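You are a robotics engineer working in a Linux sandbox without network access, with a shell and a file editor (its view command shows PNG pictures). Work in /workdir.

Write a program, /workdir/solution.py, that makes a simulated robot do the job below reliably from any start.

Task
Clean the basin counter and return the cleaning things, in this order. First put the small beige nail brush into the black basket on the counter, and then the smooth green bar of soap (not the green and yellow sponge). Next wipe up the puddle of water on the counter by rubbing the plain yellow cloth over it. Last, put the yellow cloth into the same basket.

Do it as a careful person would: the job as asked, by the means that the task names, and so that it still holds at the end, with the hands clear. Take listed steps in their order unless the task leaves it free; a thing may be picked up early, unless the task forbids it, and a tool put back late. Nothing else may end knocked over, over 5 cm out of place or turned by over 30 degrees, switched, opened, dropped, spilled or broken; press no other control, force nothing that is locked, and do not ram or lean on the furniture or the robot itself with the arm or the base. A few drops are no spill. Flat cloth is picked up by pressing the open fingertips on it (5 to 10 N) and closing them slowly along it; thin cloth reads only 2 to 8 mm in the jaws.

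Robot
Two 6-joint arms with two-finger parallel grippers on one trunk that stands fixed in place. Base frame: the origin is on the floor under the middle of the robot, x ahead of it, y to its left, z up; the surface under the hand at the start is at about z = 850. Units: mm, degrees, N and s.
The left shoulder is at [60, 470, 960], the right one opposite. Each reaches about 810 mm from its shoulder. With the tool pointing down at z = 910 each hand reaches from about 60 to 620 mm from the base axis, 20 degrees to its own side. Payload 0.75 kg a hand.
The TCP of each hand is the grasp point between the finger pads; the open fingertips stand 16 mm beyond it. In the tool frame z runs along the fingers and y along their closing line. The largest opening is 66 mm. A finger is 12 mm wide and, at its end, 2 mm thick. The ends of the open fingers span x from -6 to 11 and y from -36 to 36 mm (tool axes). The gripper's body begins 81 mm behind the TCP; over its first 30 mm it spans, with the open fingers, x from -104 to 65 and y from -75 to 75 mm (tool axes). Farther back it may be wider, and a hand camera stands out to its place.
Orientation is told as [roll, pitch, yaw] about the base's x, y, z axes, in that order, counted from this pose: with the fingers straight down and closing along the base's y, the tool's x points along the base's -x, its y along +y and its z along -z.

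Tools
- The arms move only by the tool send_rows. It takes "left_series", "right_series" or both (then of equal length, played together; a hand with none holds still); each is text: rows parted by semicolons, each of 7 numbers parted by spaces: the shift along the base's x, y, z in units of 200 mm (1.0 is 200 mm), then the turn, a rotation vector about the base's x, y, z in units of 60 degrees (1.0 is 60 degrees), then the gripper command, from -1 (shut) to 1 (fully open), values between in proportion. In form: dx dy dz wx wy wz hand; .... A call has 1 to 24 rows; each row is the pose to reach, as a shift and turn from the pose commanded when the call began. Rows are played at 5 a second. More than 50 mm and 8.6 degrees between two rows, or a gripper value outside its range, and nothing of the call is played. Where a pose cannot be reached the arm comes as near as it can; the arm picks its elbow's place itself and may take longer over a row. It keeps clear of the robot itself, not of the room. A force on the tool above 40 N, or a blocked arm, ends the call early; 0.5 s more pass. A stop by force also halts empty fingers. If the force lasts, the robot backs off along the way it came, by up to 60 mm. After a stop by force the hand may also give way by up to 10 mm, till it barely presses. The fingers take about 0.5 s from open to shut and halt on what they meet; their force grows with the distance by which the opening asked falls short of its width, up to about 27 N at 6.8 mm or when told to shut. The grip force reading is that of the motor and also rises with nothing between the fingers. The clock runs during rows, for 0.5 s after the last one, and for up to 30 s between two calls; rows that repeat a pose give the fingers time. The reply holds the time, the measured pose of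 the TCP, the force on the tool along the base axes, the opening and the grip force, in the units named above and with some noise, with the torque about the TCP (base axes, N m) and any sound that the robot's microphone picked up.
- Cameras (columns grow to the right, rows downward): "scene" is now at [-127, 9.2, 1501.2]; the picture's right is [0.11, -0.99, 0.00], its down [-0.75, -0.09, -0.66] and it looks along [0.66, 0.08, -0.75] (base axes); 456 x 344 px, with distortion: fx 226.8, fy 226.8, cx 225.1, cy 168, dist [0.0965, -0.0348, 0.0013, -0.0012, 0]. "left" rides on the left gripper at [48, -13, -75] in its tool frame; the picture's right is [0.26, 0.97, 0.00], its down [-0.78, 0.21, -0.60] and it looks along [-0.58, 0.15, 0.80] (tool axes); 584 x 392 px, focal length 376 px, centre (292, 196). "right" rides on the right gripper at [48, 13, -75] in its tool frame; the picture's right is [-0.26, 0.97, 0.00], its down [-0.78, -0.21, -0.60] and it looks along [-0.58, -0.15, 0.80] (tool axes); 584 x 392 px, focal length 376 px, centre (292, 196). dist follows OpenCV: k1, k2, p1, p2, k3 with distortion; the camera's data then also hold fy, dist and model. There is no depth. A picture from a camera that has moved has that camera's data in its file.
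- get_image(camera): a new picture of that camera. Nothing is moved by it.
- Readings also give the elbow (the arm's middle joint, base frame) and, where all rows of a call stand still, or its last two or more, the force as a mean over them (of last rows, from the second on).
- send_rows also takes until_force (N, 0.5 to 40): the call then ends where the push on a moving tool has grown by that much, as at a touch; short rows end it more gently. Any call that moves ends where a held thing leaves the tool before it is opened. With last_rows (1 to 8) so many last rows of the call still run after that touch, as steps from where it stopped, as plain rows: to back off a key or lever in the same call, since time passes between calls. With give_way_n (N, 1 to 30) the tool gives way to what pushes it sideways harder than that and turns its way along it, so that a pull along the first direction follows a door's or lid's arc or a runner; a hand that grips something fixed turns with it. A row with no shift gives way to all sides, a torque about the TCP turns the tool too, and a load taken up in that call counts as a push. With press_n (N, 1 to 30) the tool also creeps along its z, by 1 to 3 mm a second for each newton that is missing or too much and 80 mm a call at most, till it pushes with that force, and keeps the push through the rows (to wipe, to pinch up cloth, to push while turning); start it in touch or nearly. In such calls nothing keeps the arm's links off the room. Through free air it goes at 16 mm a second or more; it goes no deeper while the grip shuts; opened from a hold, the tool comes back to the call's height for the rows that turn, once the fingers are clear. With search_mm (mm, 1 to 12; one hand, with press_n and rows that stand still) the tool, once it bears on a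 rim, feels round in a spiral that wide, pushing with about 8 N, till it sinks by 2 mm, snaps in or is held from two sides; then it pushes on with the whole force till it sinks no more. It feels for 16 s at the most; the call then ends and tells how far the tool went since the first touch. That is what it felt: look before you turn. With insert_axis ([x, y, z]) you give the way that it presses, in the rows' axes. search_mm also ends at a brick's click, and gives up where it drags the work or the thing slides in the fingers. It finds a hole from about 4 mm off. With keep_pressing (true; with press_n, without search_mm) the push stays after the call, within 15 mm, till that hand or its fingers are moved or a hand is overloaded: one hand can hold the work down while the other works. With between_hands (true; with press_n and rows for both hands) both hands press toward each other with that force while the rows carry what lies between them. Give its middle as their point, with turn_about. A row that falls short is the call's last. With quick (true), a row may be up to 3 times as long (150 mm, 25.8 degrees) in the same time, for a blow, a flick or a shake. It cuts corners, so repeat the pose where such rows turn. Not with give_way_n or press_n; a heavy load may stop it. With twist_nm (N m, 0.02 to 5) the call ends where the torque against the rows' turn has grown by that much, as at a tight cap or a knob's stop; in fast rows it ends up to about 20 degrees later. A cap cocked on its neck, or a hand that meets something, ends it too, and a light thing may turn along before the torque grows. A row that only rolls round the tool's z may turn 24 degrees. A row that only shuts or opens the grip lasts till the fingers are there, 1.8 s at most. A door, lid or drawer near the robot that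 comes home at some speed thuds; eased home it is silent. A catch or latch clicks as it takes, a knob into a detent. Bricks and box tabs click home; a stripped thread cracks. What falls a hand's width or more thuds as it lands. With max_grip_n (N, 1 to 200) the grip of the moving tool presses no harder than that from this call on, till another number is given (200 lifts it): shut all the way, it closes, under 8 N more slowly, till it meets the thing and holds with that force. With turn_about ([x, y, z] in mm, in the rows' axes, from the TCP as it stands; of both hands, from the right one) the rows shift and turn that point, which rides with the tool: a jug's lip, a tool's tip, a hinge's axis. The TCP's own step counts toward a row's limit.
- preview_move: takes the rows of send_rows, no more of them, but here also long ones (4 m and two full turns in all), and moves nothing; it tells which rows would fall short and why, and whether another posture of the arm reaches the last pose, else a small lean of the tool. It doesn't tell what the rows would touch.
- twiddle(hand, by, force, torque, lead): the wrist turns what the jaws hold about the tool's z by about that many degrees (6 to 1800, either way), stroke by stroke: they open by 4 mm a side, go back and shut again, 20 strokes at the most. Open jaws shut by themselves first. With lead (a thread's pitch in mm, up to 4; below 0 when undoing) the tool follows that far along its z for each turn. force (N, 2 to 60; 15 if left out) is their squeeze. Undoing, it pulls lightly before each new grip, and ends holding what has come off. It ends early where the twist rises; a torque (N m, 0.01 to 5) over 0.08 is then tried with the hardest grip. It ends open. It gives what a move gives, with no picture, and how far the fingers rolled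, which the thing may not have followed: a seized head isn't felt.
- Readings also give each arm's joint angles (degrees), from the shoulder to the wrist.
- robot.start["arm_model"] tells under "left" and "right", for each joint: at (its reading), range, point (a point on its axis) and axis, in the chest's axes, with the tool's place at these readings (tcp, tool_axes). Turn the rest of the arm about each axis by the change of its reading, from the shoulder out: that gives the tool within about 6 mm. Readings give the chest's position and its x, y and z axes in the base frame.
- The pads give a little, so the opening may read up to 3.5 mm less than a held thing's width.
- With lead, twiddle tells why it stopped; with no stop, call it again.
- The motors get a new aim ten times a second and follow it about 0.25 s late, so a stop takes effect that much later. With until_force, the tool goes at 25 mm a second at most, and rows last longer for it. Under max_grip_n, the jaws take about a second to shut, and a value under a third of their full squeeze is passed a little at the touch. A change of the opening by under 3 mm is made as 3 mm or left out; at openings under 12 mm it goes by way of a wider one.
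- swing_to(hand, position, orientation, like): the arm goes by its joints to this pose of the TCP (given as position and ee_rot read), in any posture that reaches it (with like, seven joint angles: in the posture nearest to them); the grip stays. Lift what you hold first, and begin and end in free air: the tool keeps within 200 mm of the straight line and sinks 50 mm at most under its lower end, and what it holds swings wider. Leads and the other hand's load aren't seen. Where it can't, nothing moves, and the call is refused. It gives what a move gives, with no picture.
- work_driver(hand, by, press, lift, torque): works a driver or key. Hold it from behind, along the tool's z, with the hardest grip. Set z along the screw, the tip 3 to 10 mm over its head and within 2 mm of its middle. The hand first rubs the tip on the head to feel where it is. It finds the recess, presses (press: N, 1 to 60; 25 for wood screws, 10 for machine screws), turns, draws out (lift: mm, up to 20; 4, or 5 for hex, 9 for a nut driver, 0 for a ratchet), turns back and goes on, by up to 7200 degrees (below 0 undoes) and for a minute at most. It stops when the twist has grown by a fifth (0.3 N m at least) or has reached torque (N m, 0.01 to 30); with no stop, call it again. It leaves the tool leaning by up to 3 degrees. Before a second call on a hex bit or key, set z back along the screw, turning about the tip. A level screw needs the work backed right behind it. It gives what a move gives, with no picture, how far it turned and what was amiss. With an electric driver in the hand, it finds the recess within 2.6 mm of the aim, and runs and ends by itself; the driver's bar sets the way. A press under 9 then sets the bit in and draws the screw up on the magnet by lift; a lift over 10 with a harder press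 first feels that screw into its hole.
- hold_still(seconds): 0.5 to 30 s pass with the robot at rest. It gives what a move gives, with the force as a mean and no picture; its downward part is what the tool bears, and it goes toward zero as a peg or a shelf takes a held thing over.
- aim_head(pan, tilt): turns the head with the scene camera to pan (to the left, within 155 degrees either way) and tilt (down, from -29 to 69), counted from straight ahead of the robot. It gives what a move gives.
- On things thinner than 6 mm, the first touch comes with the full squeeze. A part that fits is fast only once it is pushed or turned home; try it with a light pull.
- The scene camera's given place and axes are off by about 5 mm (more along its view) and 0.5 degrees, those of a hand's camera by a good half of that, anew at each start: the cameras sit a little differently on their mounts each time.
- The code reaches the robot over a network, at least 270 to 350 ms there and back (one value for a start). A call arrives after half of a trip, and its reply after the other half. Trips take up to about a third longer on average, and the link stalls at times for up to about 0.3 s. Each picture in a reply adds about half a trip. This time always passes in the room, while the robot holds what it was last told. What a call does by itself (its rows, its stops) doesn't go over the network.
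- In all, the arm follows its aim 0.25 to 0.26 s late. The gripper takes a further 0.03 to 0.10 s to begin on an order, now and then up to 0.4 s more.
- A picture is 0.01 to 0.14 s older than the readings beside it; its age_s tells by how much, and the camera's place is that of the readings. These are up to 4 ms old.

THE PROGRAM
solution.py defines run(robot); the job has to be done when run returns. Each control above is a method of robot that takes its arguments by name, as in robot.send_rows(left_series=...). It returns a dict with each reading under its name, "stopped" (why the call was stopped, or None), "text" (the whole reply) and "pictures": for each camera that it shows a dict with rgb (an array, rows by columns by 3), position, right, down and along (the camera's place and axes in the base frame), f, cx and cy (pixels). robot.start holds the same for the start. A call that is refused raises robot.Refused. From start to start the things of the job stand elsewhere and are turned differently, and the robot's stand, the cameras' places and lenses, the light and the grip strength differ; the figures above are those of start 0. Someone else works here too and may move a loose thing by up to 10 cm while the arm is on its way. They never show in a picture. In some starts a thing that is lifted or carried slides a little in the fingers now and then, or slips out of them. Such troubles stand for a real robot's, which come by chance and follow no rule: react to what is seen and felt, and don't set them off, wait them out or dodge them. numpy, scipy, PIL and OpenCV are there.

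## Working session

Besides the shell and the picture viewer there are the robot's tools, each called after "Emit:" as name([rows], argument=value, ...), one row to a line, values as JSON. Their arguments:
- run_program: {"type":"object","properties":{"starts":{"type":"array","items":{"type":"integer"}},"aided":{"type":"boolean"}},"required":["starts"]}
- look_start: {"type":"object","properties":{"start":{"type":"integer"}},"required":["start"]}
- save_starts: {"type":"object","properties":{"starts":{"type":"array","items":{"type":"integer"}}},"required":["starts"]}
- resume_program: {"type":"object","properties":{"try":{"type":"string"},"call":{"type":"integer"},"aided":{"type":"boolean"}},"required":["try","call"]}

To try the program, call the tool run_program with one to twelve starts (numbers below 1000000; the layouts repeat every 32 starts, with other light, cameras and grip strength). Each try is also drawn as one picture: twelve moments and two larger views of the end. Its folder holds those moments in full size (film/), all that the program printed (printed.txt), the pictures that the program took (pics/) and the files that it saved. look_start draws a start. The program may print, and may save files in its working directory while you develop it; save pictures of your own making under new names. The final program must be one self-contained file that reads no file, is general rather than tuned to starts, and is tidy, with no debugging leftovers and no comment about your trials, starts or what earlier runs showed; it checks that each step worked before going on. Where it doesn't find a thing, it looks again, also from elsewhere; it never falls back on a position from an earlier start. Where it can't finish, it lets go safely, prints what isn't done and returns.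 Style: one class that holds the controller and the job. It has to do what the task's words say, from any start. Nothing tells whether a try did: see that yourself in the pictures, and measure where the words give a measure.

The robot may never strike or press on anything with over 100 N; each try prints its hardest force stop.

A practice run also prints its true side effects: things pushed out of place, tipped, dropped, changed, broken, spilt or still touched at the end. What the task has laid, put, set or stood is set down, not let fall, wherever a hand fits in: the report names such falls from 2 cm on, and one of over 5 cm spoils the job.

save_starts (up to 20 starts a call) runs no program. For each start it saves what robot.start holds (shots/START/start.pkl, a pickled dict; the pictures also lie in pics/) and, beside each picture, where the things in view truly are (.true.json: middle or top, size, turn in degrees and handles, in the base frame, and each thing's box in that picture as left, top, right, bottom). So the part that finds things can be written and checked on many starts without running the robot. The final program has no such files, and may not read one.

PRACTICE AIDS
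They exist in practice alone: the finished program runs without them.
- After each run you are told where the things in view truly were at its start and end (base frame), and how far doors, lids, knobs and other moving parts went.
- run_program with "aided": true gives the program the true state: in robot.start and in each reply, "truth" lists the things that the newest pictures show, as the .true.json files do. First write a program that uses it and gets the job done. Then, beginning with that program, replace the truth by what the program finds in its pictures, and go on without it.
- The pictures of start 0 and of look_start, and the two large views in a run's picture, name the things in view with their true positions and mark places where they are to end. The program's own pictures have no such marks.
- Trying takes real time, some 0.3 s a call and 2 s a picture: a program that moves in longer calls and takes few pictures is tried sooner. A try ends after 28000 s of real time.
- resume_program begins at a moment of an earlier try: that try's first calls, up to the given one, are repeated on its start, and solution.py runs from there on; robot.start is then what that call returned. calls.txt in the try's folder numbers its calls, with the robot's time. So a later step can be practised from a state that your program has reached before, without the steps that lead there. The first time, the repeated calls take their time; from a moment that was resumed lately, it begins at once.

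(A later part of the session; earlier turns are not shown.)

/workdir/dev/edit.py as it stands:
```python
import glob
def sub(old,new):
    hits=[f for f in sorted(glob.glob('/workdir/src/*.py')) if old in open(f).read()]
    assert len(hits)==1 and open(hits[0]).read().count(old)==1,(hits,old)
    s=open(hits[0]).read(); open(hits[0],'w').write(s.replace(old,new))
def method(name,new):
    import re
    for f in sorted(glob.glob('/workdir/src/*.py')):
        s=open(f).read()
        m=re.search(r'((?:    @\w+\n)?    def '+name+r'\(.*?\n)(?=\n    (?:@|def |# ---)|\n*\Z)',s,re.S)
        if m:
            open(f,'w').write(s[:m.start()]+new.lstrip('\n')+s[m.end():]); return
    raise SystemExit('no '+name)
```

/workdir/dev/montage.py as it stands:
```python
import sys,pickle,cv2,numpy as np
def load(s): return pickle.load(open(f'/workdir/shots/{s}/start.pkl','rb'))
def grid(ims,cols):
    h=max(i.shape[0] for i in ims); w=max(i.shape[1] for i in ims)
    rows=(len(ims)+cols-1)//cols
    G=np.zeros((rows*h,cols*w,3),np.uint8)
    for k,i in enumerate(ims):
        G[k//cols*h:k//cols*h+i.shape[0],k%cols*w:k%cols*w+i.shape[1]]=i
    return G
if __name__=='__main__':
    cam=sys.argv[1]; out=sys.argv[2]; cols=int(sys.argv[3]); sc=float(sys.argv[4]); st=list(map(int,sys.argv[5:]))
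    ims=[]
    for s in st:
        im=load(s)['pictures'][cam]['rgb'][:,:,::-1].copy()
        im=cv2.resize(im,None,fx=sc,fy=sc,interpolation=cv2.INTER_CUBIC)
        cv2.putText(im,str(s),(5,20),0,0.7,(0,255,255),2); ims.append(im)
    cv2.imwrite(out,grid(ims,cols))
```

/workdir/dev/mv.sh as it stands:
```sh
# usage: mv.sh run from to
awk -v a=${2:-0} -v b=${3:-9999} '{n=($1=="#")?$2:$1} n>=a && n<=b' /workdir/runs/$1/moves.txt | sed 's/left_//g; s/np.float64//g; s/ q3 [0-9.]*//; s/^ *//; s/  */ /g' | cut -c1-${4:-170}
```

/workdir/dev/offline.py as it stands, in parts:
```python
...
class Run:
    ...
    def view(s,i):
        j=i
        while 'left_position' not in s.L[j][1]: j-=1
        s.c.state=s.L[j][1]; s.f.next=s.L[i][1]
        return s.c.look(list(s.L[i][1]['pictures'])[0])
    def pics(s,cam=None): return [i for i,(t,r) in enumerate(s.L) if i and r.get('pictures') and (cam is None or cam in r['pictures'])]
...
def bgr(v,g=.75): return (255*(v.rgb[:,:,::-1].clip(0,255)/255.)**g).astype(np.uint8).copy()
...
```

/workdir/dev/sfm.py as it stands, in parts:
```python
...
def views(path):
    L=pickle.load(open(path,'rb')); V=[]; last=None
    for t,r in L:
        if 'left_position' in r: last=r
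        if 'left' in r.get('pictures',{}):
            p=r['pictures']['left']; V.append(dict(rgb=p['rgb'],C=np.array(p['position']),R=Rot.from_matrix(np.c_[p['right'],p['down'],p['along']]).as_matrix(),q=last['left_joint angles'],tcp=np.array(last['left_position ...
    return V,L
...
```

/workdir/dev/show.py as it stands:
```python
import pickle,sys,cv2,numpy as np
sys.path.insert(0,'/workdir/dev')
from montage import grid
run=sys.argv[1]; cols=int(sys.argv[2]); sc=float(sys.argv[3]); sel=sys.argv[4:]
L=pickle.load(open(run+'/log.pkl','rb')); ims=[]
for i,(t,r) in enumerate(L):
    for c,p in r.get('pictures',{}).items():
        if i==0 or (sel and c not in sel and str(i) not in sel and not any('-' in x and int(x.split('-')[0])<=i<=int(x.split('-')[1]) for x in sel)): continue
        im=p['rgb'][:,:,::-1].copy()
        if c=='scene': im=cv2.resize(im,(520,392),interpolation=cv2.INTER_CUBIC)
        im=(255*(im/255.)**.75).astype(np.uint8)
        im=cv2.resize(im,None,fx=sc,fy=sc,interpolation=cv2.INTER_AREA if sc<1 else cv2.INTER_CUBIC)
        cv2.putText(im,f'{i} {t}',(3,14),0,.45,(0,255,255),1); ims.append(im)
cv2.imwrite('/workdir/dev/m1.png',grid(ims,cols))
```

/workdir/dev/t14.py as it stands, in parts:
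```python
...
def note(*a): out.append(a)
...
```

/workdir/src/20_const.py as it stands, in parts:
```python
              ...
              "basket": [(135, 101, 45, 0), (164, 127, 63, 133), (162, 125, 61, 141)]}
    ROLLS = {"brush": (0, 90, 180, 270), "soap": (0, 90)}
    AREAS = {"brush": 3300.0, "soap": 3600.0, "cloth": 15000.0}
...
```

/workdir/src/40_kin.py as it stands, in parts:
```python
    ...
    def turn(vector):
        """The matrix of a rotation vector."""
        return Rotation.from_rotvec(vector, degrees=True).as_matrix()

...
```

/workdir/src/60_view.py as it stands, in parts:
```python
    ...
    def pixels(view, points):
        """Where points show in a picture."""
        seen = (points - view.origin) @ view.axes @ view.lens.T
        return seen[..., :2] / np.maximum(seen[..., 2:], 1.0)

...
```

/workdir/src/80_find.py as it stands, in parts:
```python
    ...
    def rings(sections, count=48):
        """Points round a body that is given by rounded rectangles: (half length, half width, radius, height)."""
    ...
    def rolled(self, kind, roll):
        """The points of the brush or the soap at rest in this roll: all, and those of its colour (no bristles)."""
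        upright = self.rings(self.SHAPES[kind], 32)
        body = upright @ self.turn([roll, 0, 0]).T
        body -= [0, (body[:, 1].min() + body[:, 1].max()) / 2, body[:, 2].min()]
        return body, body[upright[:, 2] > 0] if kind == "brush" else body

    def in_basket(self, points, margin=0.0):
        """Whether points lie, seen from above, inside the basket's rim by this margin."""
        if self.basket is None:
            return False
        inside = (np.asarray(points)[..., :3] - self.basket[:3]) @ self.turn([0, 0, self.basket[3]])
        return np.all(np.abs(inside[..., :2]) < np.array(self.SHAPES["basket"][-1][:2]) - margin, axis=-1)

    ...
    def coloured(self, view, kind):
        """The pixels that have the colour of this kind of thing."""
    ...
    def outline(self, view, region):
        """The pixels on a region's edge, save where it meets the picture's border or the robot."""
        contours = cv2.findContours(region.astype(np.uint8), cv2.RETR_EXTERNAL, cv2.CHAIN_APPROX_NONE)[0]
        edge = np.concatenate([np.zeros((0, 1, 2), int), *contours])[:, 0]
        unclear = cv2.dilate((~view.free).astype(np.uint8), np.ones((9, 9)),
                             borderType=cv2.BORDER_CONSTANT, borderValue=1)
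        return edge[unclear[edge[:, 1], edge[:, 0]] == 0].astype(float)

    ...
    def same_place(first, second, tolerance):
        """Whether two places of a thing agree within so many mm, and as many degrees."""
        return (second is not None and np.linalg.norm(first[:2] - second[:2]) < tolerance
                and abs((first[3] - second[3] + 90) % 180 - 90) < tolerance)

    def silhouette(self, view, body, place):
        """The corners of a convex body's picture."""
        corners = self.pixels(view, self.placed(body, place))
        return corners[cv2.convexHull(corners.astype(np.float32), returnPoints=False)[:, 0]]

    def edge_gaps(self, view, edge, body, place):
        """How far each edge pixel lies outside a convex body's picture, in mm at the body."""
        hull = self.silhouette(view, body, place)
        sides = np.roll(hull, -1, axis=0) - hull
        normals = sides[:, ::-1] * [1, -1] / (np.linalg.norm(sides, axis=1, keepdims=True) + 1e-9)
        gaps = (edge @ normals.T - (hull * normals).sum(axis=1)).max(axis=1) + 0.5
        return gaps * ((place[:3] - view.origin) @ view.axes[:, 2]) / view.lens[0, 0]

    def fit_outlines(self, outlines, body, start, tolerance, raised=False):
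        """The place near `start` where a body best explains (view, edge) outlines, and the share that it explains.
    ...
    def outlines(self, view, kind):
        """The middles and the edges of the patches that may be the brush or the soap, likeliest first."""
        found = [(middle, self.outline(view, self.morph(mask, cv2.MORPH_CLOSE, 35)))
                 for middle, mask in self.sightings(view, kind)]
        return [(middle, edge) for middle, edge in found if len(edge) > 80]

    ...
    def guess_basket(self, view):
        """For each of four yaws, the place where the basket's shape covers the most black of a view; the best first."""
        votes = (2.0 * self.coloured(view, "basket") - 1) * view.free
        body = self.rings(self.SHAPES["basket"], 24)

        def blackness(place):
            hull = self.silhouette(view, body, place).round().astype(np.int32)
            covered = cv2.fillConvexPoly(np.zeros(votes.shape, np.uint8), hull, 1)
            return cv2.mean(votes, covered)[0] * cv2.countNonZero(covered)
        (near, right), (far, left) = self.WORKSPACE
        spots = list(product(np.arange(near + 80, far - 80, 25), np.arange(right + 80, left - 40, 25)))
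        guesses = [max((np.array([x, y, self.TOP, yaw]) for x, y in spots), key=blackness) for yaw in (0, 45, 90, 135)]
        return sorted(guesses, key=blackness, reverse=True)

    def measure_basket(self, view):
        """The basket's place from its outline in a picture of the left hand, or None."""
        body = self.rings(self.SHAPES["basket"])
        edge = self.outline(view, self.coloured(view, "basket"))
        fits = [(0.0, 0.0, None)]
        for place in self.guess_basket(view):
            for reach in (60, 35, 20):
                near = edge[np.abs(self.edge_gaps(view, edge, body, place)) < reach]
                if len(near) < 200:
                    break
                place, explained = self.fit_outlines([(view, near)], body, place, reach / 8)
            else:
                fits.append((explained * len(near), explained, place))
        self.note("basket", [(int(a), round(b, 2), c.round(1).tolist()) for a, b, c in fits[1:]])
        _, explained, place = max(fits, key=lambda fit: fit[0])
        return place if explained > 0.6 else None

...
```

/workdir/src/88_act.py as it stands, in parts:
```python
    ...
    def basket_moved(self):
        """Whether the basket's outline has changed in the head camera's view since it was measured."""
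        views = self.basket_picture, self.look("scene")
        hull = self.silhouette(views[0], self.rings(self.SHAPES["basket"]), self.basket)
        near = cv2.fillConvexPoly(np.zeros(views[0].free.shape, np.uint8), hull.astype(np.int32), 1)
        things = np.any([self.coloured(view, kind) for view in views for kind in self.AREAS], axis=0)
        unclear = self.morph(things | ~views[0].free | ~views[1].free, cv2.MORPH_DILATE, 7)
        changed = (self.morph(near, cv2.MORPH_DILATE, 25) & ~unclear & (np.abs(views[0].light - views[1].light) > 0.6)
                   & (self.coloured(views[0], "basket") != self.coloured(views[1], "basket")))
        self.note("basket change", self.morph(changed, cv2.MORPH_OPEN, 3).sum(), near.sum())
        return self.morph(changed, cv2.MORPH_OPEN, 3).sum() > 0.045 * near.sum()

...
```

```bash
cd /workdir && python - <<'EOF'
import pickle
L=pickle.load(open('runs/027_start61/log.pkl','rb'))
print([(i,t,list(r.get('pictures',{}))) for i,(t,r) in enumerate(L) if r.get('pictures') and (55<i<80 or 140<i<165 or 245<i<262)])
for i in (62,77,146,163,252):
    for t in L[i][1].get('truth',[]) or []:
        if 'brush' in str(t.get('name','')): print(i,t)
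EOF
python dev/show.py runs/027_start61 3 0.7 62 68 77 146 163 250-254 
```

```text
[(56, 'candidates<find_basket', ['scene']), (58, 'inspect_basket<find_basket', ['left']), (59, 'inspect_basket<find_basket', ['scene']), (60, 'candidates<find', ['scene']), (62, 'look_at<find', ['left']), (68, 'straddle<pick', ['left']), (71, 'look_at<find', ['left']), (77, 'straddle<pick', ['left']), (142, 'inspect_basket<find_basket', ['left']), (143, 'inspect_basket<find_basket', ['scene']), (144, 'candidates<find', ['scene']), (146, 'look_at<find', ['left']), (153, 'straddle<pick', ['left']), (157, 'look_at<find', ['left']), (163, 'straddle<pick', ['left']), (253, 'inspect_basket<check_in_basket', ['left']), (254, 'candidates<find_basket', ['scene']), (256, 'inspect_basket<find_basket', ['left']), (257, 'inspect_basket<find_basket', ['scene']), (258, 'candidates<find', ['scene']), (260, 'look_at<find', ['left'])]
62 {'name': 'nail brush', 'centre': [486.0, 460.0, 868.0], 'size': [95.0, 36.0, 34.0], 'yaw': -97.0, 'tilt': 90, 'foot_top_z': [850.0, 886.0]}
77 {'name': 'nail brush', 'centre': [486.0, 460.0, 868.0], 'size': [95.0, 36.0, 34.0], 'yaw': -97.0, 'tilt': 90, 'foot_top_z': [850.0, 886.0]}
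146 {'name': 'nail brush', 'centre': [489.0, 464.0, 867.0], 'size': [95.0, 36.0, 34.0], 'yaw': -95.0, 'tilt': 77, 'foot_top_z': [846.0, 889.0]}
163 {'name': 'nail brush', 'centre': [489.0, 464.0, 867.0], 'size': [95.0, 36.0, 34.0], 'yaw': -95.0, 'tilt': 77, 'foot_top_z': [846.0, 889.0]}
252 {'name': 'nail brush', 'centre': [473.0, 590.0, 871.0], 'size': [95.0, 36.0, 34.0], 'yaw': 85.0, 'tilt': 180, 'foot_top_z': [854.0, 888.0]}
```

View /workdir/dev/m1.png

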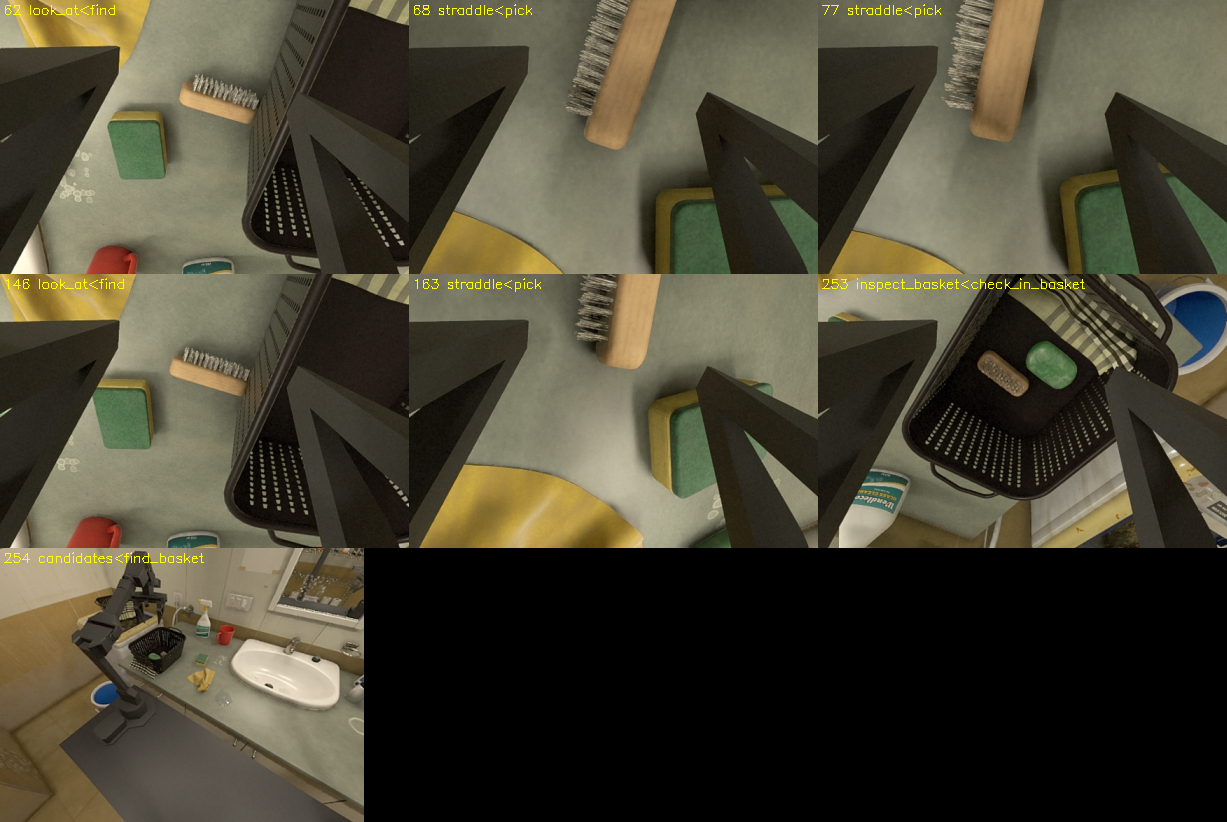

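```bash
cd /workdir && cat dev/offline.py; grep -E "# 25[36] " runs/027_start61/moves.txt | sed 's/np.float64//g' | cut -c1-300; python - <<'EOF'
import pickle,glob,collections
# all left pictures in which the brush is not upright, by tilt
cnt=collections.Counter()
for d in sorted(glob.glob('runs/0*_start*')):
    try: L=pickle.load(open(d+'/log.pkl','rb'))
    except Exception: continue
    for i,(t,r) in enumerate(L):
        if 'left' in r.get('pictures',{}) and t in('look_at<find','straddle<pick'):
            for x in r.get('truth',[]) or []:
                if x['name']=='nail brush' and x.get('tilt',0)>15 and x['centre'][1]<520: cnt[(d[5:],round(x['tilt'],-1))]+=1
print(dict(cnt))
EOF
```

```text
import pickle,sys,glob,importlib.util,numpy as np,cv2,os
from types import SimpleNamespace as NS
sys.path.insert(0,'/workdir/dev')
from montage import grid
src=''.join(open(f).read() for f in sorted(glob.glob('/workdir/src/*.py')))
M={}; exec(compile(src,'src','exec'),M); CC=M['CounterCleaner']
CC.note=lambda s,*a: print('   #',*a) if getattr(s,'verbose',0) else None
class Fake:
    class Refused(Exception): pass
    def get_image(s,camera): return s.next
class Run:
    def __init__(s,d):
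        s.d=d; s.L=pickle.load(open(d+'/log.pkl','rb')); f=Fake(); f.start=s.L[0][1]; s.f=f; s.c=CC(f)
        st=pickle.load(open(d+'/state.pkl','rb'))
        for k in ('errors','finger_shifts','counter_hue'): setattr(s.c,k,st[k])
        s.st=st
        s.n=int(d.split('start')[-1])
        s.T=truth(s.n)
    def view(s,i):
        j=i
        while 'left_position' not in s.L[j][1]: j-=1
        s.c.state=s.L[j][1]; s.f.next=s.L[i][1]
        return s.c.look(list(s.L[i][1]['pictures'])[0])
    def pics(s,cam=None): return [i for i,(t,r) in enumerate(s.L) if i and r.get('pictures') and (cam is None or cam in r['pictures'])]
def truth(n):
    import json
    T={}
    for f in glob.glob(f'/workdir/shots/{n%32}/pics/*.true.json'):
        j=json.load(open(f)); j=j if isinstance(j,list) else j.get('things',j)
        for t in j:
            if 'centre' in t: T[t['name']]=t
    return T
def bgr(v,g=.75): return (255*(v.rgb[:,:,::-1].clip(0,255)/255.)**g).astype(np.uint8).copy()
def runs(*pats): return [Run(d) for p in pats for d in sorted(glob.glob('/workdir/runs/'+p),key=lambda d:int(d.split('start')[-1]))]
   # 253 basket [(403, (0.55), [458.4, 621.6, 850.0, 0.7]), (377, (0.75), [478.1, 658.7, 850.0, 90.9]), (267, (0.46), [443.2, 619.6, 850.0, 118.6]), (230, (0.41), [478.0, 591.9, 850.0, 33.2])]
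   # 253 MISHAP RuntimeError('the soap is not seen in the basket')
   # 256 basket [(550, (1.0), [443.0, 620.4, 850.0, -0.2]), (235, (0.59), [477.7, 655.1, 850.0, 91.6]), (262, (0.51), [444.1, 621.6, 850.0, 117.7]), (115, (0.25), [479.1, 619.7, 850.0, 27.4])]
{('021_start34', 180): 4, ('021_start35', 180): 8, ('021_start36', 180): 4, ('021_start38', 90): 2, ('026_start56', 180): 2, ('026_start58', 180): 4, ('026_start59', 80): 4, ('026_start61', 180): 2, ('026_start61', 90): 4, ('027_start55', 180): 4, ('027_start56', 180): 2, ('027_start61', 90): 8, ('027_start61', 80): 8, ('027_start62', 180): 4}
```

```bash
cd /workdir && cat > dev/t27.py <<'EOF'
from offline import *
ims=[]
for d,idx in (('027_start61',(62,68,120,146)),('026_start59',(55,61)),('026_start61',(54,84)),('021_start38',None)):
    R=Run('/workdir/runs/'+d); c=R.c; c.basket=R.st['basket']
    if idx is None: idx=[i for i in R.pics('left') if R.L[i][0]=='look_at<find' and any(x['name']=='nail brush' and x.get('tilt',0)>15 for x in R.L[i][1].get('truth',[]))][:1]
    for i in idx:
        v=R.view(i); im=bgr(v)
        T=[x for x in R.L[i][1]['truth'] if x['name']=='nail brush'][0]; print(d,i,T['centre'],T['yaw'],T.get('tilt'))
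        o=c.outlines(v,'brush')
        u,w=c.pixels(v,np.array(T['centre'])).astype(int)
        for m,e in o[:1]:
            for x,y in e.astype(int): im[y,x]=(0,0,255)
        L=v.light; sd=np.sqrt(np.maximum(cv2.blur(L*L,(7,7))-cv2.blur(L,(7,7))**2,0))
        tex=cv2.cvtColor((np.clip(sd/0.3,0,1)*255).astype(np.uint8),cv2.COLOR_GRAY2BGR)
        r=70 if R.L[i][0].startswith('look') else 140
        for a in (im,tex):
            ims.append(cv2.resize(cv2.getRectSubPix(a,(2*r,2*r),(float(u),float(w))),(210,210),interpolation=cv2.INTER_NEAREST))
cv2.imwrite('/workdir/dev/m1.png',grid(ims,6))
EOF
cd dev && python t27.py
```

```text
027_start61 62 [486.0, 460.0, 868.0] -97.0 90
027_start61 68 [486.0, 460.0, 868.0] -97.0 90
027_start61 120 [486.0, 462.0, 867.0] -95.0 77
027_start61 146 [489.0, 464.0, 867.0] -95.0 77
026_start59 55 [246.0, 489.0, 867.0] 135.0 77
026_start59 61 [246.0, 489.0, 867.0] 135.0 77
026_start61 54 [420.0, 296.0, 868.0] -163.0 180
026_start61 84 [415.0, 317.0, 868.0] 162.0 90
021_start38 48 [301.0, 423.0, 868.0] 157.0 90
```

View /workdir/dev/m1.png

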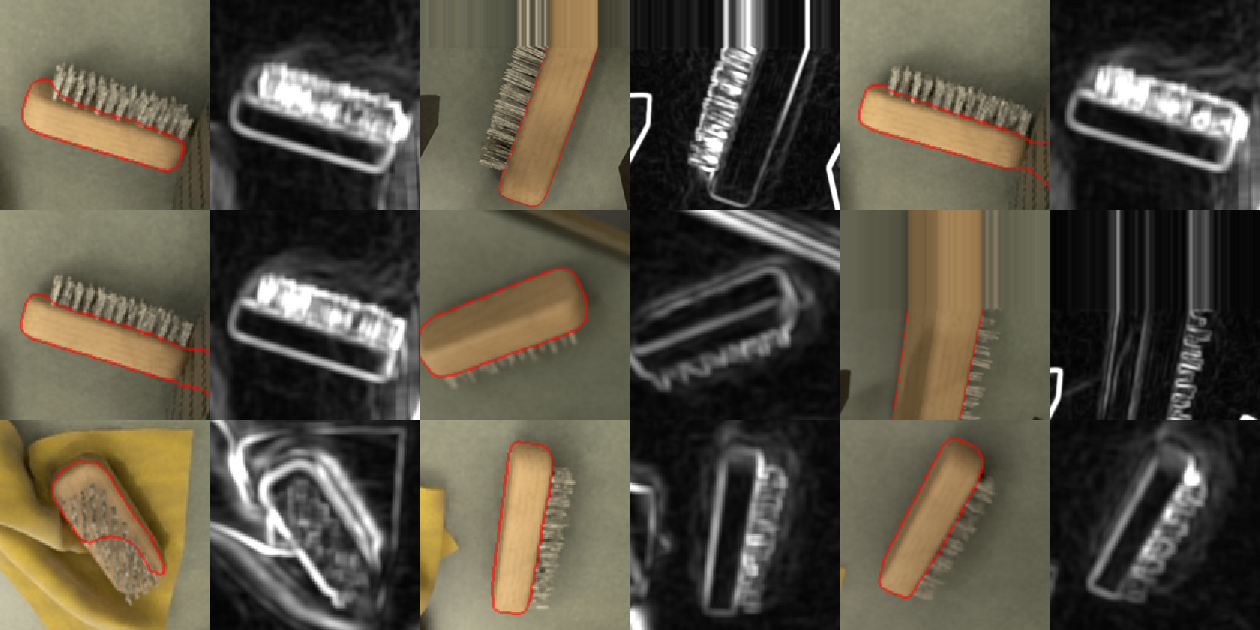

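```bash
cd /workdir && cat > dev/t28.py <<'EOF'
from offline import *
from itertools import product
ims=[]
for d,idx in (('027_start61',(62,68,146)),('026_start59',(55,61)),('026_start61',(84,90)),('021_start38',(48,))):
    R=Run('/workdir/runs/'+d); c=R.c; c.basket=R.st['basket']
    for i in idx:
        v=R.view(i)
        T=[x for x in R.L[i][1]['truth'] if x['name']=='nail brush'][0]
        m,e=c.outlines(v,'brush')[0]; out=[]
        for roll in (0,77,90,103,180,257,270,283):
            best=None
            for dy in (-10,0,10):
                st=np.r_[np.array(T['centre'][:2])+c.turn([0,0,T['yaw']])[:2,1]*dy,850,T['yaw']]
                p,ex=c.fit_outlines([(v,e)],c.rolled('brush',roll)[1],st,1.0)
                if best is None or ex>best[1]: best=p,ex
            out.append((roll,round(float(best[1]),2),(c.turn([0,0,T['yaw']]).T@(best[0][:3]-T['centre']))[:2].round().astype(int).tolist()))
        print(d,i,T.get('tilt'),*[f'{a}:{b}{c_}' for a,b,c_ in out])
EOF
cd dev && python t28.py
```

```text
027_start61 62 90 0:0.55[-3, 4] 77:0.56[-4, 16] 90:0.52[-3, 23] 103:0.88[-3, 23] 180:0.52[-5, 12] 257:0.56[-4, 1] 270:0.55[-5, 6] 283:0.9[-4, 6]
027_start61 68 90 0:0.53[-4, 2] 77:0.58[-4, 16] 90:0.93[-4, 20] 103:0.66[-4, 21] 180:0.54[-4, 5] 257:0.58[-4, 0] 270:0.88[-4, 2] 283:0.69[-5, 5]
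027_start61 146 77 0:0.4[-4, 1] 77:0.43[-4, 14] 90:0.46[-4, 18] 103:0.74[-4, 20] 180:0.4[-4, 9] 257:0.43[-4, -2] 270:0.44[-4, 1] 283:0.75[-4, 4]
026_start59 55 77 0:0.63[-13, 2] 77:0.54[-14, 4] 90:0.58[-14, 8] 103:1.0[-13, 10] 180:0.87[-15, -3] 257:0.52[-15, -12] 270:0.47[-15, -7] 283:1.0[-14, -5]
026_start59 61 77 0:0.4[-14, 6] 77:0.55[-15, 5] 90:0.58[-15, 8] 103:1.0[-15, 11] 180:0.55[-18, 0] 257:0.53[-15, -12] 270:0.57[-16, -9] 283:1.0[-15, -5]
026_start61 84 90 0:0.54[-2, 11] 77:0.53[-4, 10] 90:0.69[-4, 12] 103:0.65[-3, 12] 180:0.47[-6, 8] 257:0.53[-3, -6] 270:0.72[-4, -6] 283:0.63[-3, -4]
026_start61 90 90 0:0.54[-1, 11] 77:1.0[-3, 9] 90:0.64[-3, 11] 103:0.64[-3, 12] 180:0.55[-12, 8] 257:1.0[-3, -7] 270:0.65[-4, -7] 283:0.62[-3, -4]
021_start38 48 90 0:0.55[1, 5] 77:0.54[0, 23] 90:0.75[-1, 20] 103:0.77[-1, 20] 180:0.48[-8, 3] 257:0.54[0, 6] 270:0.76[-1, 3] 283:0.75[-1, 4]
```

```bash
cd /workdir && cat > dev/e28.py <<'EOF'
import sys; sys.path.insert(0,'dev')
from edit import *
sub('"brush": (0, 90, 180, 270)','"brush": (0, 77, 90, 180, 270, 283)')
method('measure','''
    def unfilled(self, view, thing):
        """The share of a thing's silhouette that shows neither its colour nor the fine pattern of bristles."""
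        hull = self.silhouette(view, self.rolled(thing.kind, thing.roll)[0], thing.place)
        covered = cv2.fillConvexPoly(np.zeros(view.free.shape, np.uint8), hull.astype(np.int32), 1)
        bright = np.exp(view.light)
        plain = cv2.blur(bright ** 2, (7, 7)) - cv2.blur(bright, (7, 7)) ** 2 < 0.05 ** 2
        return (plain & view.free & ~self.coloured(view, thing.kind))[covered > 0].sum() / (covered.sum() + 1)

    def measure(self, kind, view, *further_views):
        """The place and the roll of the brush or the soap in pictures of the left hand, or None."""
        further = [(other, edge) for other in further_views for _, edge in self.outlines(other, kind)[:1]]
        for middle, edge in self.outlines(view, kind):
            foot = self.TOP + self.BASKET_FLOOR * self.in_basket(middle)
            best, merit = None, 0.2
            for raised, roll, yaw in product((False, True), self.ROLLS[kind], (0, 45, 90, 135)):
                place, explained = self.fit_outlines([(view, edge), *further], self.rolled(kind, roll)[1],
                                                     np.r_[middle[:2], foot, yaw], 1.0, raised)
                if np.linalg.norm(place[:2] - middle[:2]) < 45 and -2 < place[2] - foot < 45:
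                    thing = SimpleNamespace(kind=kind, place=place, roll=roll)
                    likely = explained - 0.15 * raised - 0.08 * (roll != 0) - 1.5 * self.unfilled(view, thing)
                    if likely > merit:
                        best, merit = thing, likely
                if merit > 0.9:
                    break
            self.note("measure", kind, best and (best.place.round(1).tolist(), best.roll), round(merit, 2), len(edge), len(further))
            if best:
                return best
        return None
''')
EOF
python dev/e28.py && cat > dev/t29.py <<'EOF'
from offline import *
import time
from multiprocessing import Pool
def one(d):
    out=[]
    try: R=Run(d)
    except Exception: return out
    c=R.c; c.basket=R.st['basket']; notes=[]; c.note=lambda *a: notes.append(a)
    for i in R.pics('left'):
        if R.L[i][0]!='look_at<find': continue
        nxt=[t for t,_ in R.L[i+1:i+14]]
        for kind,name in (('brush','nail brush'),('soap','bar of soap')):
            T=[x for x in R.L[i][1].get('truth',[]) or [] if x['name']==name]
            if not T: continue
            T=T[0]; v=R.view(i); u=c.pixels(v,np.array(T['centre']))
            if abs(u[0]-292)>60 or abs(u[1]-170)>70: continue
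            t0=time.time(); th=c.measure(kind,v)
            err=None if th is None else (th.place[:2]-T['centre'][:2])
            out.append((d[-11:],i,kind,T.get('tilt',0),T['centre'][2],th and th.roll,th and round(th.place[2]),None if th is None else err.round().astype(int).tolist(),th and round((th.place[3]-T['yaw']+90)%180-90),notes[-1][3] if notes else None,round(time.time()-t0,1)))
    return out
if __name__=='__main__':
    with Pool(6) as p: res=sum(p.map(one,sorted(glob.glob('/workdir/runs/02[1-9]_start*'))),[])
    n=[r for r in res if r[3]==0 and r[5]==0 and r[9]>0.9]; print(len(res),'normal',len(n),'max t',max(r[-1] for r in n))
    for r in res:
        if r not in n: print(*r)
EOF
cd dev && nproc && time OMP_NUM_THREADS=1 python t29.py
```

```text
2
147 normal 66 max t 0.3
021_start33 56 brush 180 871.0 180 854 [20, -5] -1 0.78 2.8
021_start33 66 brush 180 871.0 0 854 [16, -9] -1 0.85 2.6
021_start33 76 brush 180 871.0 180 854 [20, -6] -1 0.78 2.2
021_start33 86 brush 180 871.0 0 854 [16, -10] -2 0.85 2.1
021_start33 96 brush 180 871.0 0 854 [16, -9] 0 0.84 3.0
021_start34 50 brush 178 868.0 180 850 [-2, 2] 0 0.74 3.0
021_start34 60 brush 178 868.0 180 850 [-3, 1] 0 0.86 2.6
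021_start34 95 soap 0 865.0 0 850 [-4, 2] -1 0.9 1.0
021_start34 180 brush 180 871.0 None None None None 0.9 0.0
021_start34 180 soap 0 869.0 0 854 [-3, 2] -2 0.22 1.2
021_start35 49 brush 178 868.0 0 850 [-3, 3] 8 0.34 2.3
021_start35 59 brush 178 868.0 180 850 [2, 6] 2 0.53 2.5
021_start35 69 brush 178 868.0 180 850 [3, 6] 4 0.63 1.3
021_start35 79 brush 178 868.0 180 850 [2, 6] 1 0.59 2.9
021_start35 209 brush 180 871.0 None None None None 0.92 0.0
021_start35 209 soap 11 869.0 0 854 [-1, 5] -1 0.26 0.9
021_start35 211 brush 180 871.0 None None None None 0.26 0.0
021_start36 50 brush 180 867.0 180 850 [0, 0] 0 0.54 3.2
021_start36 60 brush 180 867.0 180 850 [0, 0] 0 0.58 2.4
021_start37 59 brush 90 872.0 270 854 [5, 13] 2 0.66 3.0
021_start37 68 brush 90 872.0 270 854 [5, 14] 3 0.61 3.2
021_start37 76 brush 90 872.0 270 854 [5, 13] 3 0.59 1.6
021_start37 84 brush 90 872.0 270 854 [5, 14] 3 0.59 2.9
021_start37 92 brush 90 872.0 270 854 [5, 15] 3 0.58 2.5
021_start37 101 brush 90 872.0 270 854 [5, 14] 3 0.62 3.0
021_start37 112 brush 90 872.0 270 854 [6, 14] 2 0.67 2.8
021_start37 120 brush 90 872.0 270 854 [6, 14] 1 0.65 2.6
021_start37 133 brush 77 871.0 270 854 [7, 10] 1 0.33 1.7
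021_start37 142 brush 77 871.0 270 854 [7, 10] 1 0.37 1.7
021_start37 150 brush 77 871.0 283 854 [3, 10] 2 0.37 1.0
021_start37 159 brush 77 871.0 270 854 [6, 9] 2 0.39 0.8
021_start37 170 brush 77 871.0 283 854 [3, 9] 1 0.49 0.8
021_start37 178 brush 77 871.0 270 854 [7, 10] 1 0.43 1.0
021_start38 48 brush 90 868.0 90 850 [0, -3] -2 0.56 0.9
022_start39 48 brush 180 871.0 180 854 [-5, 3] 1 0.5 3.0
022_start39 117 brush 180 871.0 180 854 [-4, 5] 1 0.46 2.9
022_start39 119 brush 180 871.0 180 854 [-4, 5] 1 0.48 3.4
022_start40 49 brush 90 872.0 283 854 [1, -16] -4 0.65 2.2
022_start40 59 brush 90 872.0 77 854 [2, -14] -2 0.8 2.3
022_start40 78 brush 90 872.0 77 854 [2, -14] -2 0.76 2.5
022_start40 141 brush 90 872.0 270 854 [3, -15] -1 0.63 2.8
022_start40 141 soap 0 869.0 0 863 [-3, -15] -1 0.85 1.0
022_start41 87 soap 0 865.0 0 850 [-3, -5] 1 0.72 1.3
022_start41 110 brush 0 871.0 90 854 [0, -1] 4 0.56 3.0
022_start42 57 brush 0 871.0 180 854 [8, 1] 0 0.87 3.2
022_start42 90 soap 0 865.0 0 850 [-5, -8] 0 0.9 0.1
022_start42 109 soap 0 869.0 0 862 [-2, -9] 0 0.85 1.0
023_start43 118 soap 11 865.0 0 850 [-7, -13] -1 0.99 0.2
023_start43 120 soap 11 865.0 0 850 [-7, -13] -1 0.98 0.2
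023_start44 149 soap 11 865.0 0 850 [3, 9] 1 0.92 0.2
025_start56 61 soap 0 865.0 0 850 [-9, -13] -1 0.8 1.1
026_start50 283 soap 0 865.0 0 850 [1, -1] -1 0.9 0.1
026_start56 92 brush 180 867.0 180 850 [-6, -10] -1 0.65 2.7
026_start58 56 brush 180 867.0 180 850 [3, -9] -1 0.79 3.0
026_start58 66 brush 180 867.0 180 850 [2, -8] -1 0.85 2.2
026_start59 55 brush 77 867.0 77 850 [13, -6] -1 0.83 2.6
026_start59 64 brush 77 867.0 283 850 [13, -6] -1 0.84 2.5
026_start59 95 soap 0 865.0 0 850 [9, -17] -2 0.9 0.9
026_start59 148 soap 11 865.0 0 850 [9, -16] -2 0.92 0.1
026_start60 57 brush 1 868.0 0 850 [3, 3] 0 0.84 2.9
026_start60 92 soap 0 865.0 0 850 [2, 3] 0 0.89 0.6
026_start60 117 soap 11 865.0 0 850 [2, 3] 0 0.91 0.1
026_start61 54 brush 180 868.0 180 850 [11, 0] 0 0.39 3.4
026_start61 57 brush 180 868.0 180 850 [9, 2] -1 0.63 2.8
026_start61 84 brush 90 868.0 90 850 [6, 4] -2 0.49 1.7
026_start61 94 brush 90 868.0 270 850 [6, 5] -2 0.37 1.7
027_start55 62 brush 179 868.0 180 850 [7, 0] 0 0.39 2.9
027_start55 92 brush 180 867.0 180 850 [2, 0] 0 0.87 2.6
027_start56 60 brush 180 867.0 180 850 [-4, -10] -2 0.72 1.7
027_start56 93 soap 0 865.0 0 850 [-8, -12] -1 0.79 0.6
027_start56 120 soap 0 865.0 0 850 [-9, -12] -1 0.9 0.7
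027_start61 62 brush 90 868.0 77 850 [7, 3] -1 0.81 1.3
027_start61 71 brush 90 868.0 77 850 [7, 3] 0 0.76 1.7
027_start61 91 brush 90 868.0 77 850 [7, 2] 0 0.79 1.5
027_start61 100 brush 90 868.0 77 850 [8, 2] -1 0.8 1.1
027_start61 120 brush 77 867.0 77 850 [4, 4] -1 0.67 1.0
027_start61 128 brush 77 867.0 77 850 [4, 3] -1 0.84 0.8
027_start61 146 brush 77 867.0 77 850 [4, 4] 0 0.67 1.0
027_start61 157 brush 77 867.0 283 850 [4, 4] 0 0.66 0.9
027_start62 62 brush 180 867.0 283 850 [9, 5] 0 0.22 0.9
027_start62 71 brush 180 867.0 180 850 [6, 10] 2 0.74 0.8
real	0m34.004s
user	1m2.473s
sys	0m0.977s
```

```bash
cd /workdir && cat > dev/e29.py <<'EOF'
import sys; sys.path.insert(0,'dev')
from edit import *
method('unfilled','''
    def missing_bristles(self, view, thing):
        """The share of a thing's picture in which bristles should stand out, but nothing of their pattern is seen."""
        whole, solid = (self.covered(view, body, thing.place) for body in self.rolled(thing.kind, thing.roll))
        bright = np.exp(view.light)
        plain = cv2.blur(bright ** 2, (7, 7)) - cv2.blur(bright, (7, 7)) ** 2 < 0.05 ** 2
        return (plain & view.free & whole & ~solid).sum() / (whole.sum() + 1)
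''')
sub('self.unfilled(view, thing)','self.missing_bristles(view, thing)')
sub('best, merit = None, 0.2','best, merit = None, 0.25')
sub('''    def edge_gaps(self''','''    def covered(self, view, body, place):
        """The pixels of a convex body's picture."""
        hull = self.silhouette(view, body, place).round().astype(np.int32)
        return cv2.fillConvexPoly(np.zeros(view.free.shape, np.uint8), hull, 1).view(bool)

    def edge_gaps(self''')
sub('''        votes = (2.0 * self.coloured(view, "basket") - 1) * view.free
        body = self.rings(self.SHAPES["basket"], 24)

        def blackness(place):
            hull = self.silhouette(view, body, place).round().astype(np.int32)
            covered = cv2.fillConvexPoly(np.zeros(votes.shape, np.uint8), hull, 1)
            return cv2.mean(votes, covered)[0] * cv2.countNonZero(covered)
''','''        votes = (2.0 * self.coloured(view, "basket") - 1) * view.free
        body = self.rings(self.SHAPES["basket"], 24)

        def blackness(place):
            return votes[self.covered(view, body, place)].sum()
''')
sub('''        hull = self.silhouette(views[0], self.rings(self.SHAPES["basket"]), self.basket)
        near = cv2.fillConvexPoly(np.zeros(views[0].free.shape, np.uint8), hull.astype(np.int32), 1)
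''','''        near = self.covered(views[0], self.rings(self.SHAPES["basket"]), self.basket)
''')
EOF
python dev/e29.py; cd dev; OMP_NUM_THREADS=1 python t29.py | awk '$10<0.62 || NR==1 || ($4>60 && $4<120)' | cut -c1-80 | grep -v 021_start37
cat > t30.py <<'EOF'
from offline import *
import time
R=Run('/workdir/runs/027_start61'); c=R.c; c.verbose=1
ims=[]
for i in (253,256):
    v=R.view(i); t0=time.time(); G=c.guess_basket(v); print([g.tolist() for g in G],time.time()-t0); c.measure_basket(v)
    im=bgr(v); e=c.outline(v,c.coloured(v,'basket')).astype(int); im[e[:,1],e[:,0]]=(0,0,255)
    body=c.rings(c.SHAPES['basket'])
    cv2.polylines(im,[c.silhouette(v,body,G[0]).astype(np.int32)],True,(0,255,255)); cv2.polylines(im,[c.silhouette(v,body,np.array([443,620.4,850,0])).astype(np.int32)],True,(0,255,0))
    ims.append(im)
cv2.imwrite('m1.png',grid(ims,2))
EOF
python t30.py | sed 's/np.float64//g'
```

```text
147 normal 72 max t 0.3
021_start33 56 brush 180 871.0 180 854 [20, -5] -1 0.79 2.5
021_start33 66 brush 180 871.0 0 854 [16, -9] -1 0.86 3.5
021_start33 76 brush 180 871.0 180 854 [20, -6] -1 0.79 2.9
021_start33 86 brush 180 871.0 0 854 [16, -10] -2 0.85 3.1
021_start33 96 brush 180 871.0 0 854 [16, -9] 0 0.85 2.9
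021_start34 50 brush 178 868.0 180 850 [-2, 2] 0 0.76 3.4
021_start34 60 brush 178 868.0 180 850 [-3, 1] 0 0.87 3.1
021_start34 180 soap 0 869.0 0 854 [-3, 2] -2 0.68 0.9
021_start35 209 soap 11 869.0 0 854 [-1, 5] -1 0.64 1.0
021_start36 50 brush 180 867.0 180 850 [0, 0] 0 0.57 3.6
021_start36 60 brush 180 867.0 180 850 [0, 0] 0 0.62 3.0
021_start38 48 brush 90 868.0 90 850 [0, -3] -2 0.56 0.9
022_start39 117 brush 180 871.0 0 854 [-9, -2] 0 0.45 3.5
022_start40 49 brush 90 872.0 77 854 [1, -16] -4 0.65 3.2
022_start40 59 brush 90 872.0 283 854 [2, -14] -2 0.8 2.6
022_start40 78 brush 90 872.0 77 854 [2, -14] -2 0.76 2.0
022_start40 141 brush 90 872.0 90 854 [3, -15] -1 0.7 2.3
022_start40 141 soap 0 869.0 0 863 [-3, -15] -1 0.85 1.3
022_start42 57 brush 0 871.0 180 854 [8, 1] 0 0.87 2.1
022_start42 109 soap 0 869.0 0 862 [-2, -9] 0 0.85 1.0
023_start43 118 soap 11 865.0 0 850 [-7, -13] -1 1.0 0.1
023_start43 120 soap 11 865.0 0 850 [-7, -13] -1 1.0 0.1
025_start56 61 soap 0 865.0 0 850 [-9, -13] -1 0.88 1.1
026_start56 92 brush 180 867.0 180 850 [-6, -10] -1 0.74 2.2
026_start58 56 brush 180 867.0 180 850 [3, -9] -1 0.81 1.8
026_start58 66 brush 180 867.0 180 850 [2, -8] -1 0.88 1.9
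026_start59 55 brush 77 867.0 283 850 [13, -6] -1 0.83 1.8
026_start59 64 brush 77 867.0 77 850 [13, -6] -1 0.83 2.0
026_start59 148 soap 11 865.0 0 850 [9, -16] -2 0.96 0.0
026_start60 57 brush 1 868.0 0 850 [3, 3] 0 0.85 2.6
026_start60 117 soap 11 865.0 0 850 [2, 3] 0 0.96 0.2
026_start61 54 brush 180 868.0 0 850 [4, 1] -1 0.53 3.7
026_start61 57 brush 180 868.0 180 850 [9, 2] -1 0.64 2.8
026_start61 84 brush 90 868.0 0 850 [3, 3] 1 0.53 2.5
026_start61 94 brush 90 868.0 77 850 [4, 3] 0 0.43 2.0
027_start55 92 brush 180 867.0 180 850 [2, 0] 0 0.87 2.1
027_start56 60 brush 180 867.0 180 850 [-4, -10] -2 0.75 2.1
027_start56 93 soap 0 865.0 0 850 [-8, -12] -1 0.88 0.3
027_start61 62 brush 90 868.0 77 850 [7, 3] -1 0.8 1.7
027_start61 71 brush 90 868.0 77 850 [7, 3] 0 0.76 2.6
027_start61 91 brush 90 868.0 77 850 [7, 2] 0 0.79 1.5
027_start61 100 brush 90 868.0 77 850 [8, 2] -1 0.8 0.9
027_start61 120 brush 77 867.0 77 850 [4, 4] -1 0.68 0.9
027_start61 128 brush 77 867.0 77 850 [4, 3] -1 0.86 0.8
027_start61 146 brush 77 867.0 77 850 [4, 4] 0 0.67 0.9
027_start61 157 brush 77 867.0 283 850 [4, 4] 0 0.66 0.9
027_start62 62 brush 180 867.0 0 850 [1, 9] -5 0.32 0.9
[[455.0, 630.0, 850.0, 0.0], [480.0, 630.0, 850.0, 90.0], [455.0, 630.0, 850.0, 135.0], [480.0, 605.0, 850.0, 45.0]] 0.3881969451904297
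   # basket [(403, (0.55), [458.4, 621.6, 850.0, 0.7]), (377, (0.75), [478.1, 658.7, 850.0, 90.9]), (267, (0.46), [443.2, 619.6, 850.0, 118.6]), (230, (0.41), [478.0, 591.9, 850.0, 33.2])]
[[455.0, 630.0, 850.0, 0.0], [480.0, 630.0, 850.0, 90.0], [455.0, 630.0, 850.0, 135.0], [480.0, 630.0, 850.0, 45.0]] 0.3606102466583252
   # basket [(550, (1.0), [443.0, 620.4, 850.0, -0.2]), (235, (0.59), [477.7, 655.1, 850.0, 91.6]), (262, (0.51), [444.1, 621.6, 850.0, 117.7]), (115, (0.25), [479.1, 619.7, 850.0, 27.4])]
```

View /workdir/dev/m1.png

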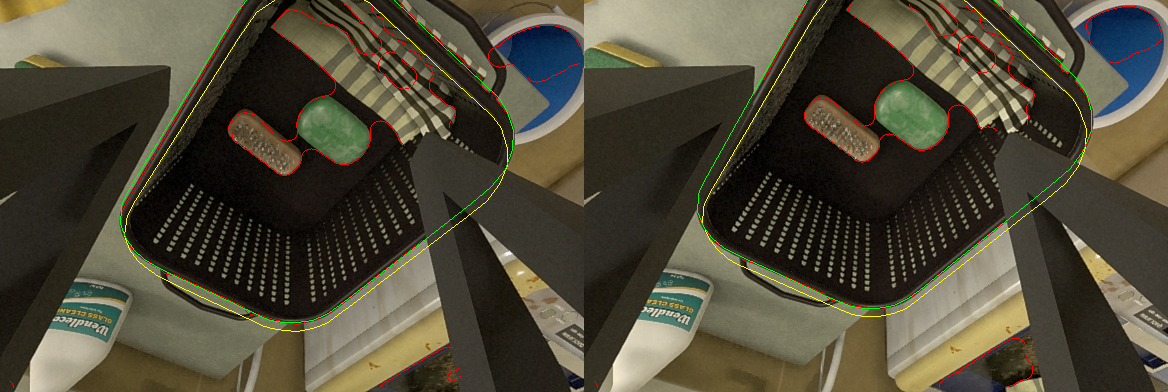

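```bash
cd /workdir && cat > dev/t31.py <<'EOF'
from offline import *
from multiprocessing import Pool
import sys
def one(d):
    out=[]
    try: R=Run(d)
    except Exception: return out
    c=R.c; notes=[]; c.note=lambda *a: notes.append(a); B=R.st['basket']
    if B is None: return out
    for i in R.pics('left'):
        if not R.L[i][0].startswith('inspect_basket'): continue
        v=R.view(i); p=c.measure_basket(v); fits=sorted(notes[-1][1],reverse=True)
        rival=[f for f in fits[1:] if not c.same_place(np.array(fits[0][2]),np.array(f[2]),8)]
        out.append((d[-11:],i,p is not None and c.same_place(p,B,8),fits[0][0],float(fits[0][1]),round(rival[0][0]/fits[0][0],2) if rival else 0,(np.array(fits[0][2])-B)[[0,1,3]].round().tolist()))
    return out
if __name__=='__main__':
    with Pool(2) as p: res=sum(p.map(one,sorted(glob.glob('/workdir/runs/02[1-9]_start*'))),[])
    ok=[r for r in res if r[2]]; print(len(res),'ok',len(ok),'explained pct',np.percentile([r[4] for r in ok],[0,5,50]),'rival pct',np.percentile([r[5] for r in ok],[50,95,100]))
    for r in res:
        if not r[2] or r[4]<0.75 or r[5]>0.8: print(*r)
EOF
cd dev; OMP_NUM_THREADS=1 python t31.py | head -30; cd ..
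cat > dev/e30.py <<'EOF'
import sys; sys.path.insert(0,'dev')
from edit import *
sub('''        body = self.rings(self.SHAPES["basket"])
        edge = self.outline(view, self.coloured(view, "basket"))
        fits = [(0.0, 0.0, None)]
        for place in self.guess_basket(view):
''','''        body, black = self.rings(self.SHAPES["basket"]), self.coloured(view, "basket")
        edge, guesses = self.outline(view, black), self.guess_basket(view)
        # Only the outer edge has black on its inner side; the edges round what lies in the basket have not.
        inward = self.pixels(view, guesses[0][:3] + [0, 0, 100]) - edge
        inner = np.float32(edge + 8 * inward / (np.linalg.norm(inward, axis=1, keepdims=True) + 1e-6))
        columns, rows = np.clip(inner, 0, np.subtract(black.shape[::-1], 1)).astype(int).T
        edge = edge[black[rows, columns]]
        fits = [(0.0, 0.0, None)]
        for place in guesses:
''')
sub("inner = np.float32(edge + 8 * inward / (np.linalg.norm(inward, axis=1, keepdims=True) + 1e-6))","inner = edge + 8 * inward / (np.linalg.norm(inward, axis=1, keepdims=True) + 1e-6)")
EOF
python dev/e30.py; cd dev;  echo; OMP_NUM_THREADS=1 python t31.py | head -30
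```

```text
123 ok 119 explained pct [0.63  0.745 0.95 ] rival pct [0.46  0.654 0.88 ]
024_start47 24 True 458 0.63 0.58 [1.0, -6.0, -0.0]
024_start47 57 True 370 0.64 0.8 [0.0, -2.0, -0.0]
024_start47 90 True 342 0.65 0.88 [0.0, -0.0, -0.0]
024_start47 152 True 349 0.67 0.85 [0.0, -0.0, -0.0]
024_start57 24 False 506 1.0 0.7 [-1.0, -18.0, 0.0]
024_start57 58 False 480 0.97 0.37 [-1.0, -19.0, -0.0]
024_start57 126 False 484 0.97 0.71 [-1.0, -18.0, -0.0]
024_start57 188 True 372 0.65 0.58 [-0.0, -0.0, -0.0]
026_start59 49 True 454 0.7 0.62 [0.0, -0.0, 0.0]
027_start61 142 True 520 0.97 0.83 [-4.0, -2.0, 0.0]
027_start61 253 False 403 0.55 0.94 [13.0, 0.0, 1.0]

123 ok 116 explained pct [0.7  0.85 0.97] rival pct [0.45   0.5875 0.86  ]
024_start47 24 True 443 0.7 0.58 [1.0, -4.0, -0.0]
024_start47 57 False 463 0.96 0.64 [-0.0, -22.0, -0.0]
024_start47 90 False 474 0.98 0.63 [-0.0, -22.0, -0.0]
024_start47 152 False 476 0.98 0.62 [-0.0, -22.0, -0.0]
024_start57 24 False 506 1.0 0.68 [-1.0, -18.0, 0.0]
024_start57 58 False 480 0.98 0.45 [-1.0, -19.0, -0.0]
024_start57 126 False 474 0.96 0.45 [-1.0, -18.0, -0.0]
024_start57 188 False 488 0.98 0.39 [-1.0, -19.0, -0.0]
027_start61 58 True 534 1.0 0.86 [-2.0, -1.0, 0.0]
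027_start61 142 True 520 0.97 0.86 [-4.0, -2.0, 0.0]
```

```bash
cd /workdir/dev && cat > t30.py <<'EOF'
from offline import *
ims=[]
for d,i in (('024_start47',24),('024_start47',57),('027_start61',58),('024_start57',188)):
    R=Run('/workdir/runs/'+d); c=R.c; c.verbose=1
    v=R.view(i); G=c.guess_basket(v); print(G[0]); p=c.measure_basket(v)
    im=bgr(v); e=c.outline(v,c.coloured(v,'basket')).astype(int); im[e[:,1],e[:,0]]=(0,0,255)
    body=c.rings(c.SHAPES['basket'])
    cv2.polylines(im,[c.silhouette(v,body,G[0]).astype(np.int32)],True,(0,255,255)); cv2.polylines(im,[c.silhouette(v,body,p).astype(np.int32)],True,(0,255,0))
    ims.append(im)
cv2.imwrite('m1.png',grid(ims,2))
EOF
python t30.py | sed 's/np.float64//g'
```

```text
[430. 680. 850.  90.]
   # basket [(443, (0.7), [439.2, 694.5, 850.0, 89.4]), (443, (0.7), [439.2, 694.5, 850.0, 89.4]), (186, (0.51), [472.7, 661.8, 850.0, 113.9]), (257, (0.64), [476.6, 702.3, 850.0, -1.6])]
[430. 680. 850.  90.]
   # basket [(463, (0.96), [438.6, 676.7, 850.0, 89.4]), (113, (0.32), [461.6, 692.4, 850.0, 49.5]), (297, (0.79), [476.3, 708.1, 850.0, -1.6]), (161, (0.42), [484.5, 672.7, 850.0, 126.4])]
[480. 630. 850.  90.]
   # basket [(457, (0.96), [476.0, 583.3, 850.0, 88.2]), (534, (1.0), [443.9, 620.5, 850.0, -0.3]), (226, (0.6), [446.1, 625.0, 850.0, 118.4]), (316, (0.76), [478.1, 647.7, 850.0, 87.8])]
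[455. 680. 850.  90.]
   # basket [(488, (0.98), [445.2, 670.9, 850.0, 87.0]), (191, (0.48), [480.2, 665.5, 850.0, 61.1]), (179, (0.52), [482.8, 697.4, 850.0, -2.7]), (143, (0.4), [475.9, 660.8, 850.0, 110.7])]
```

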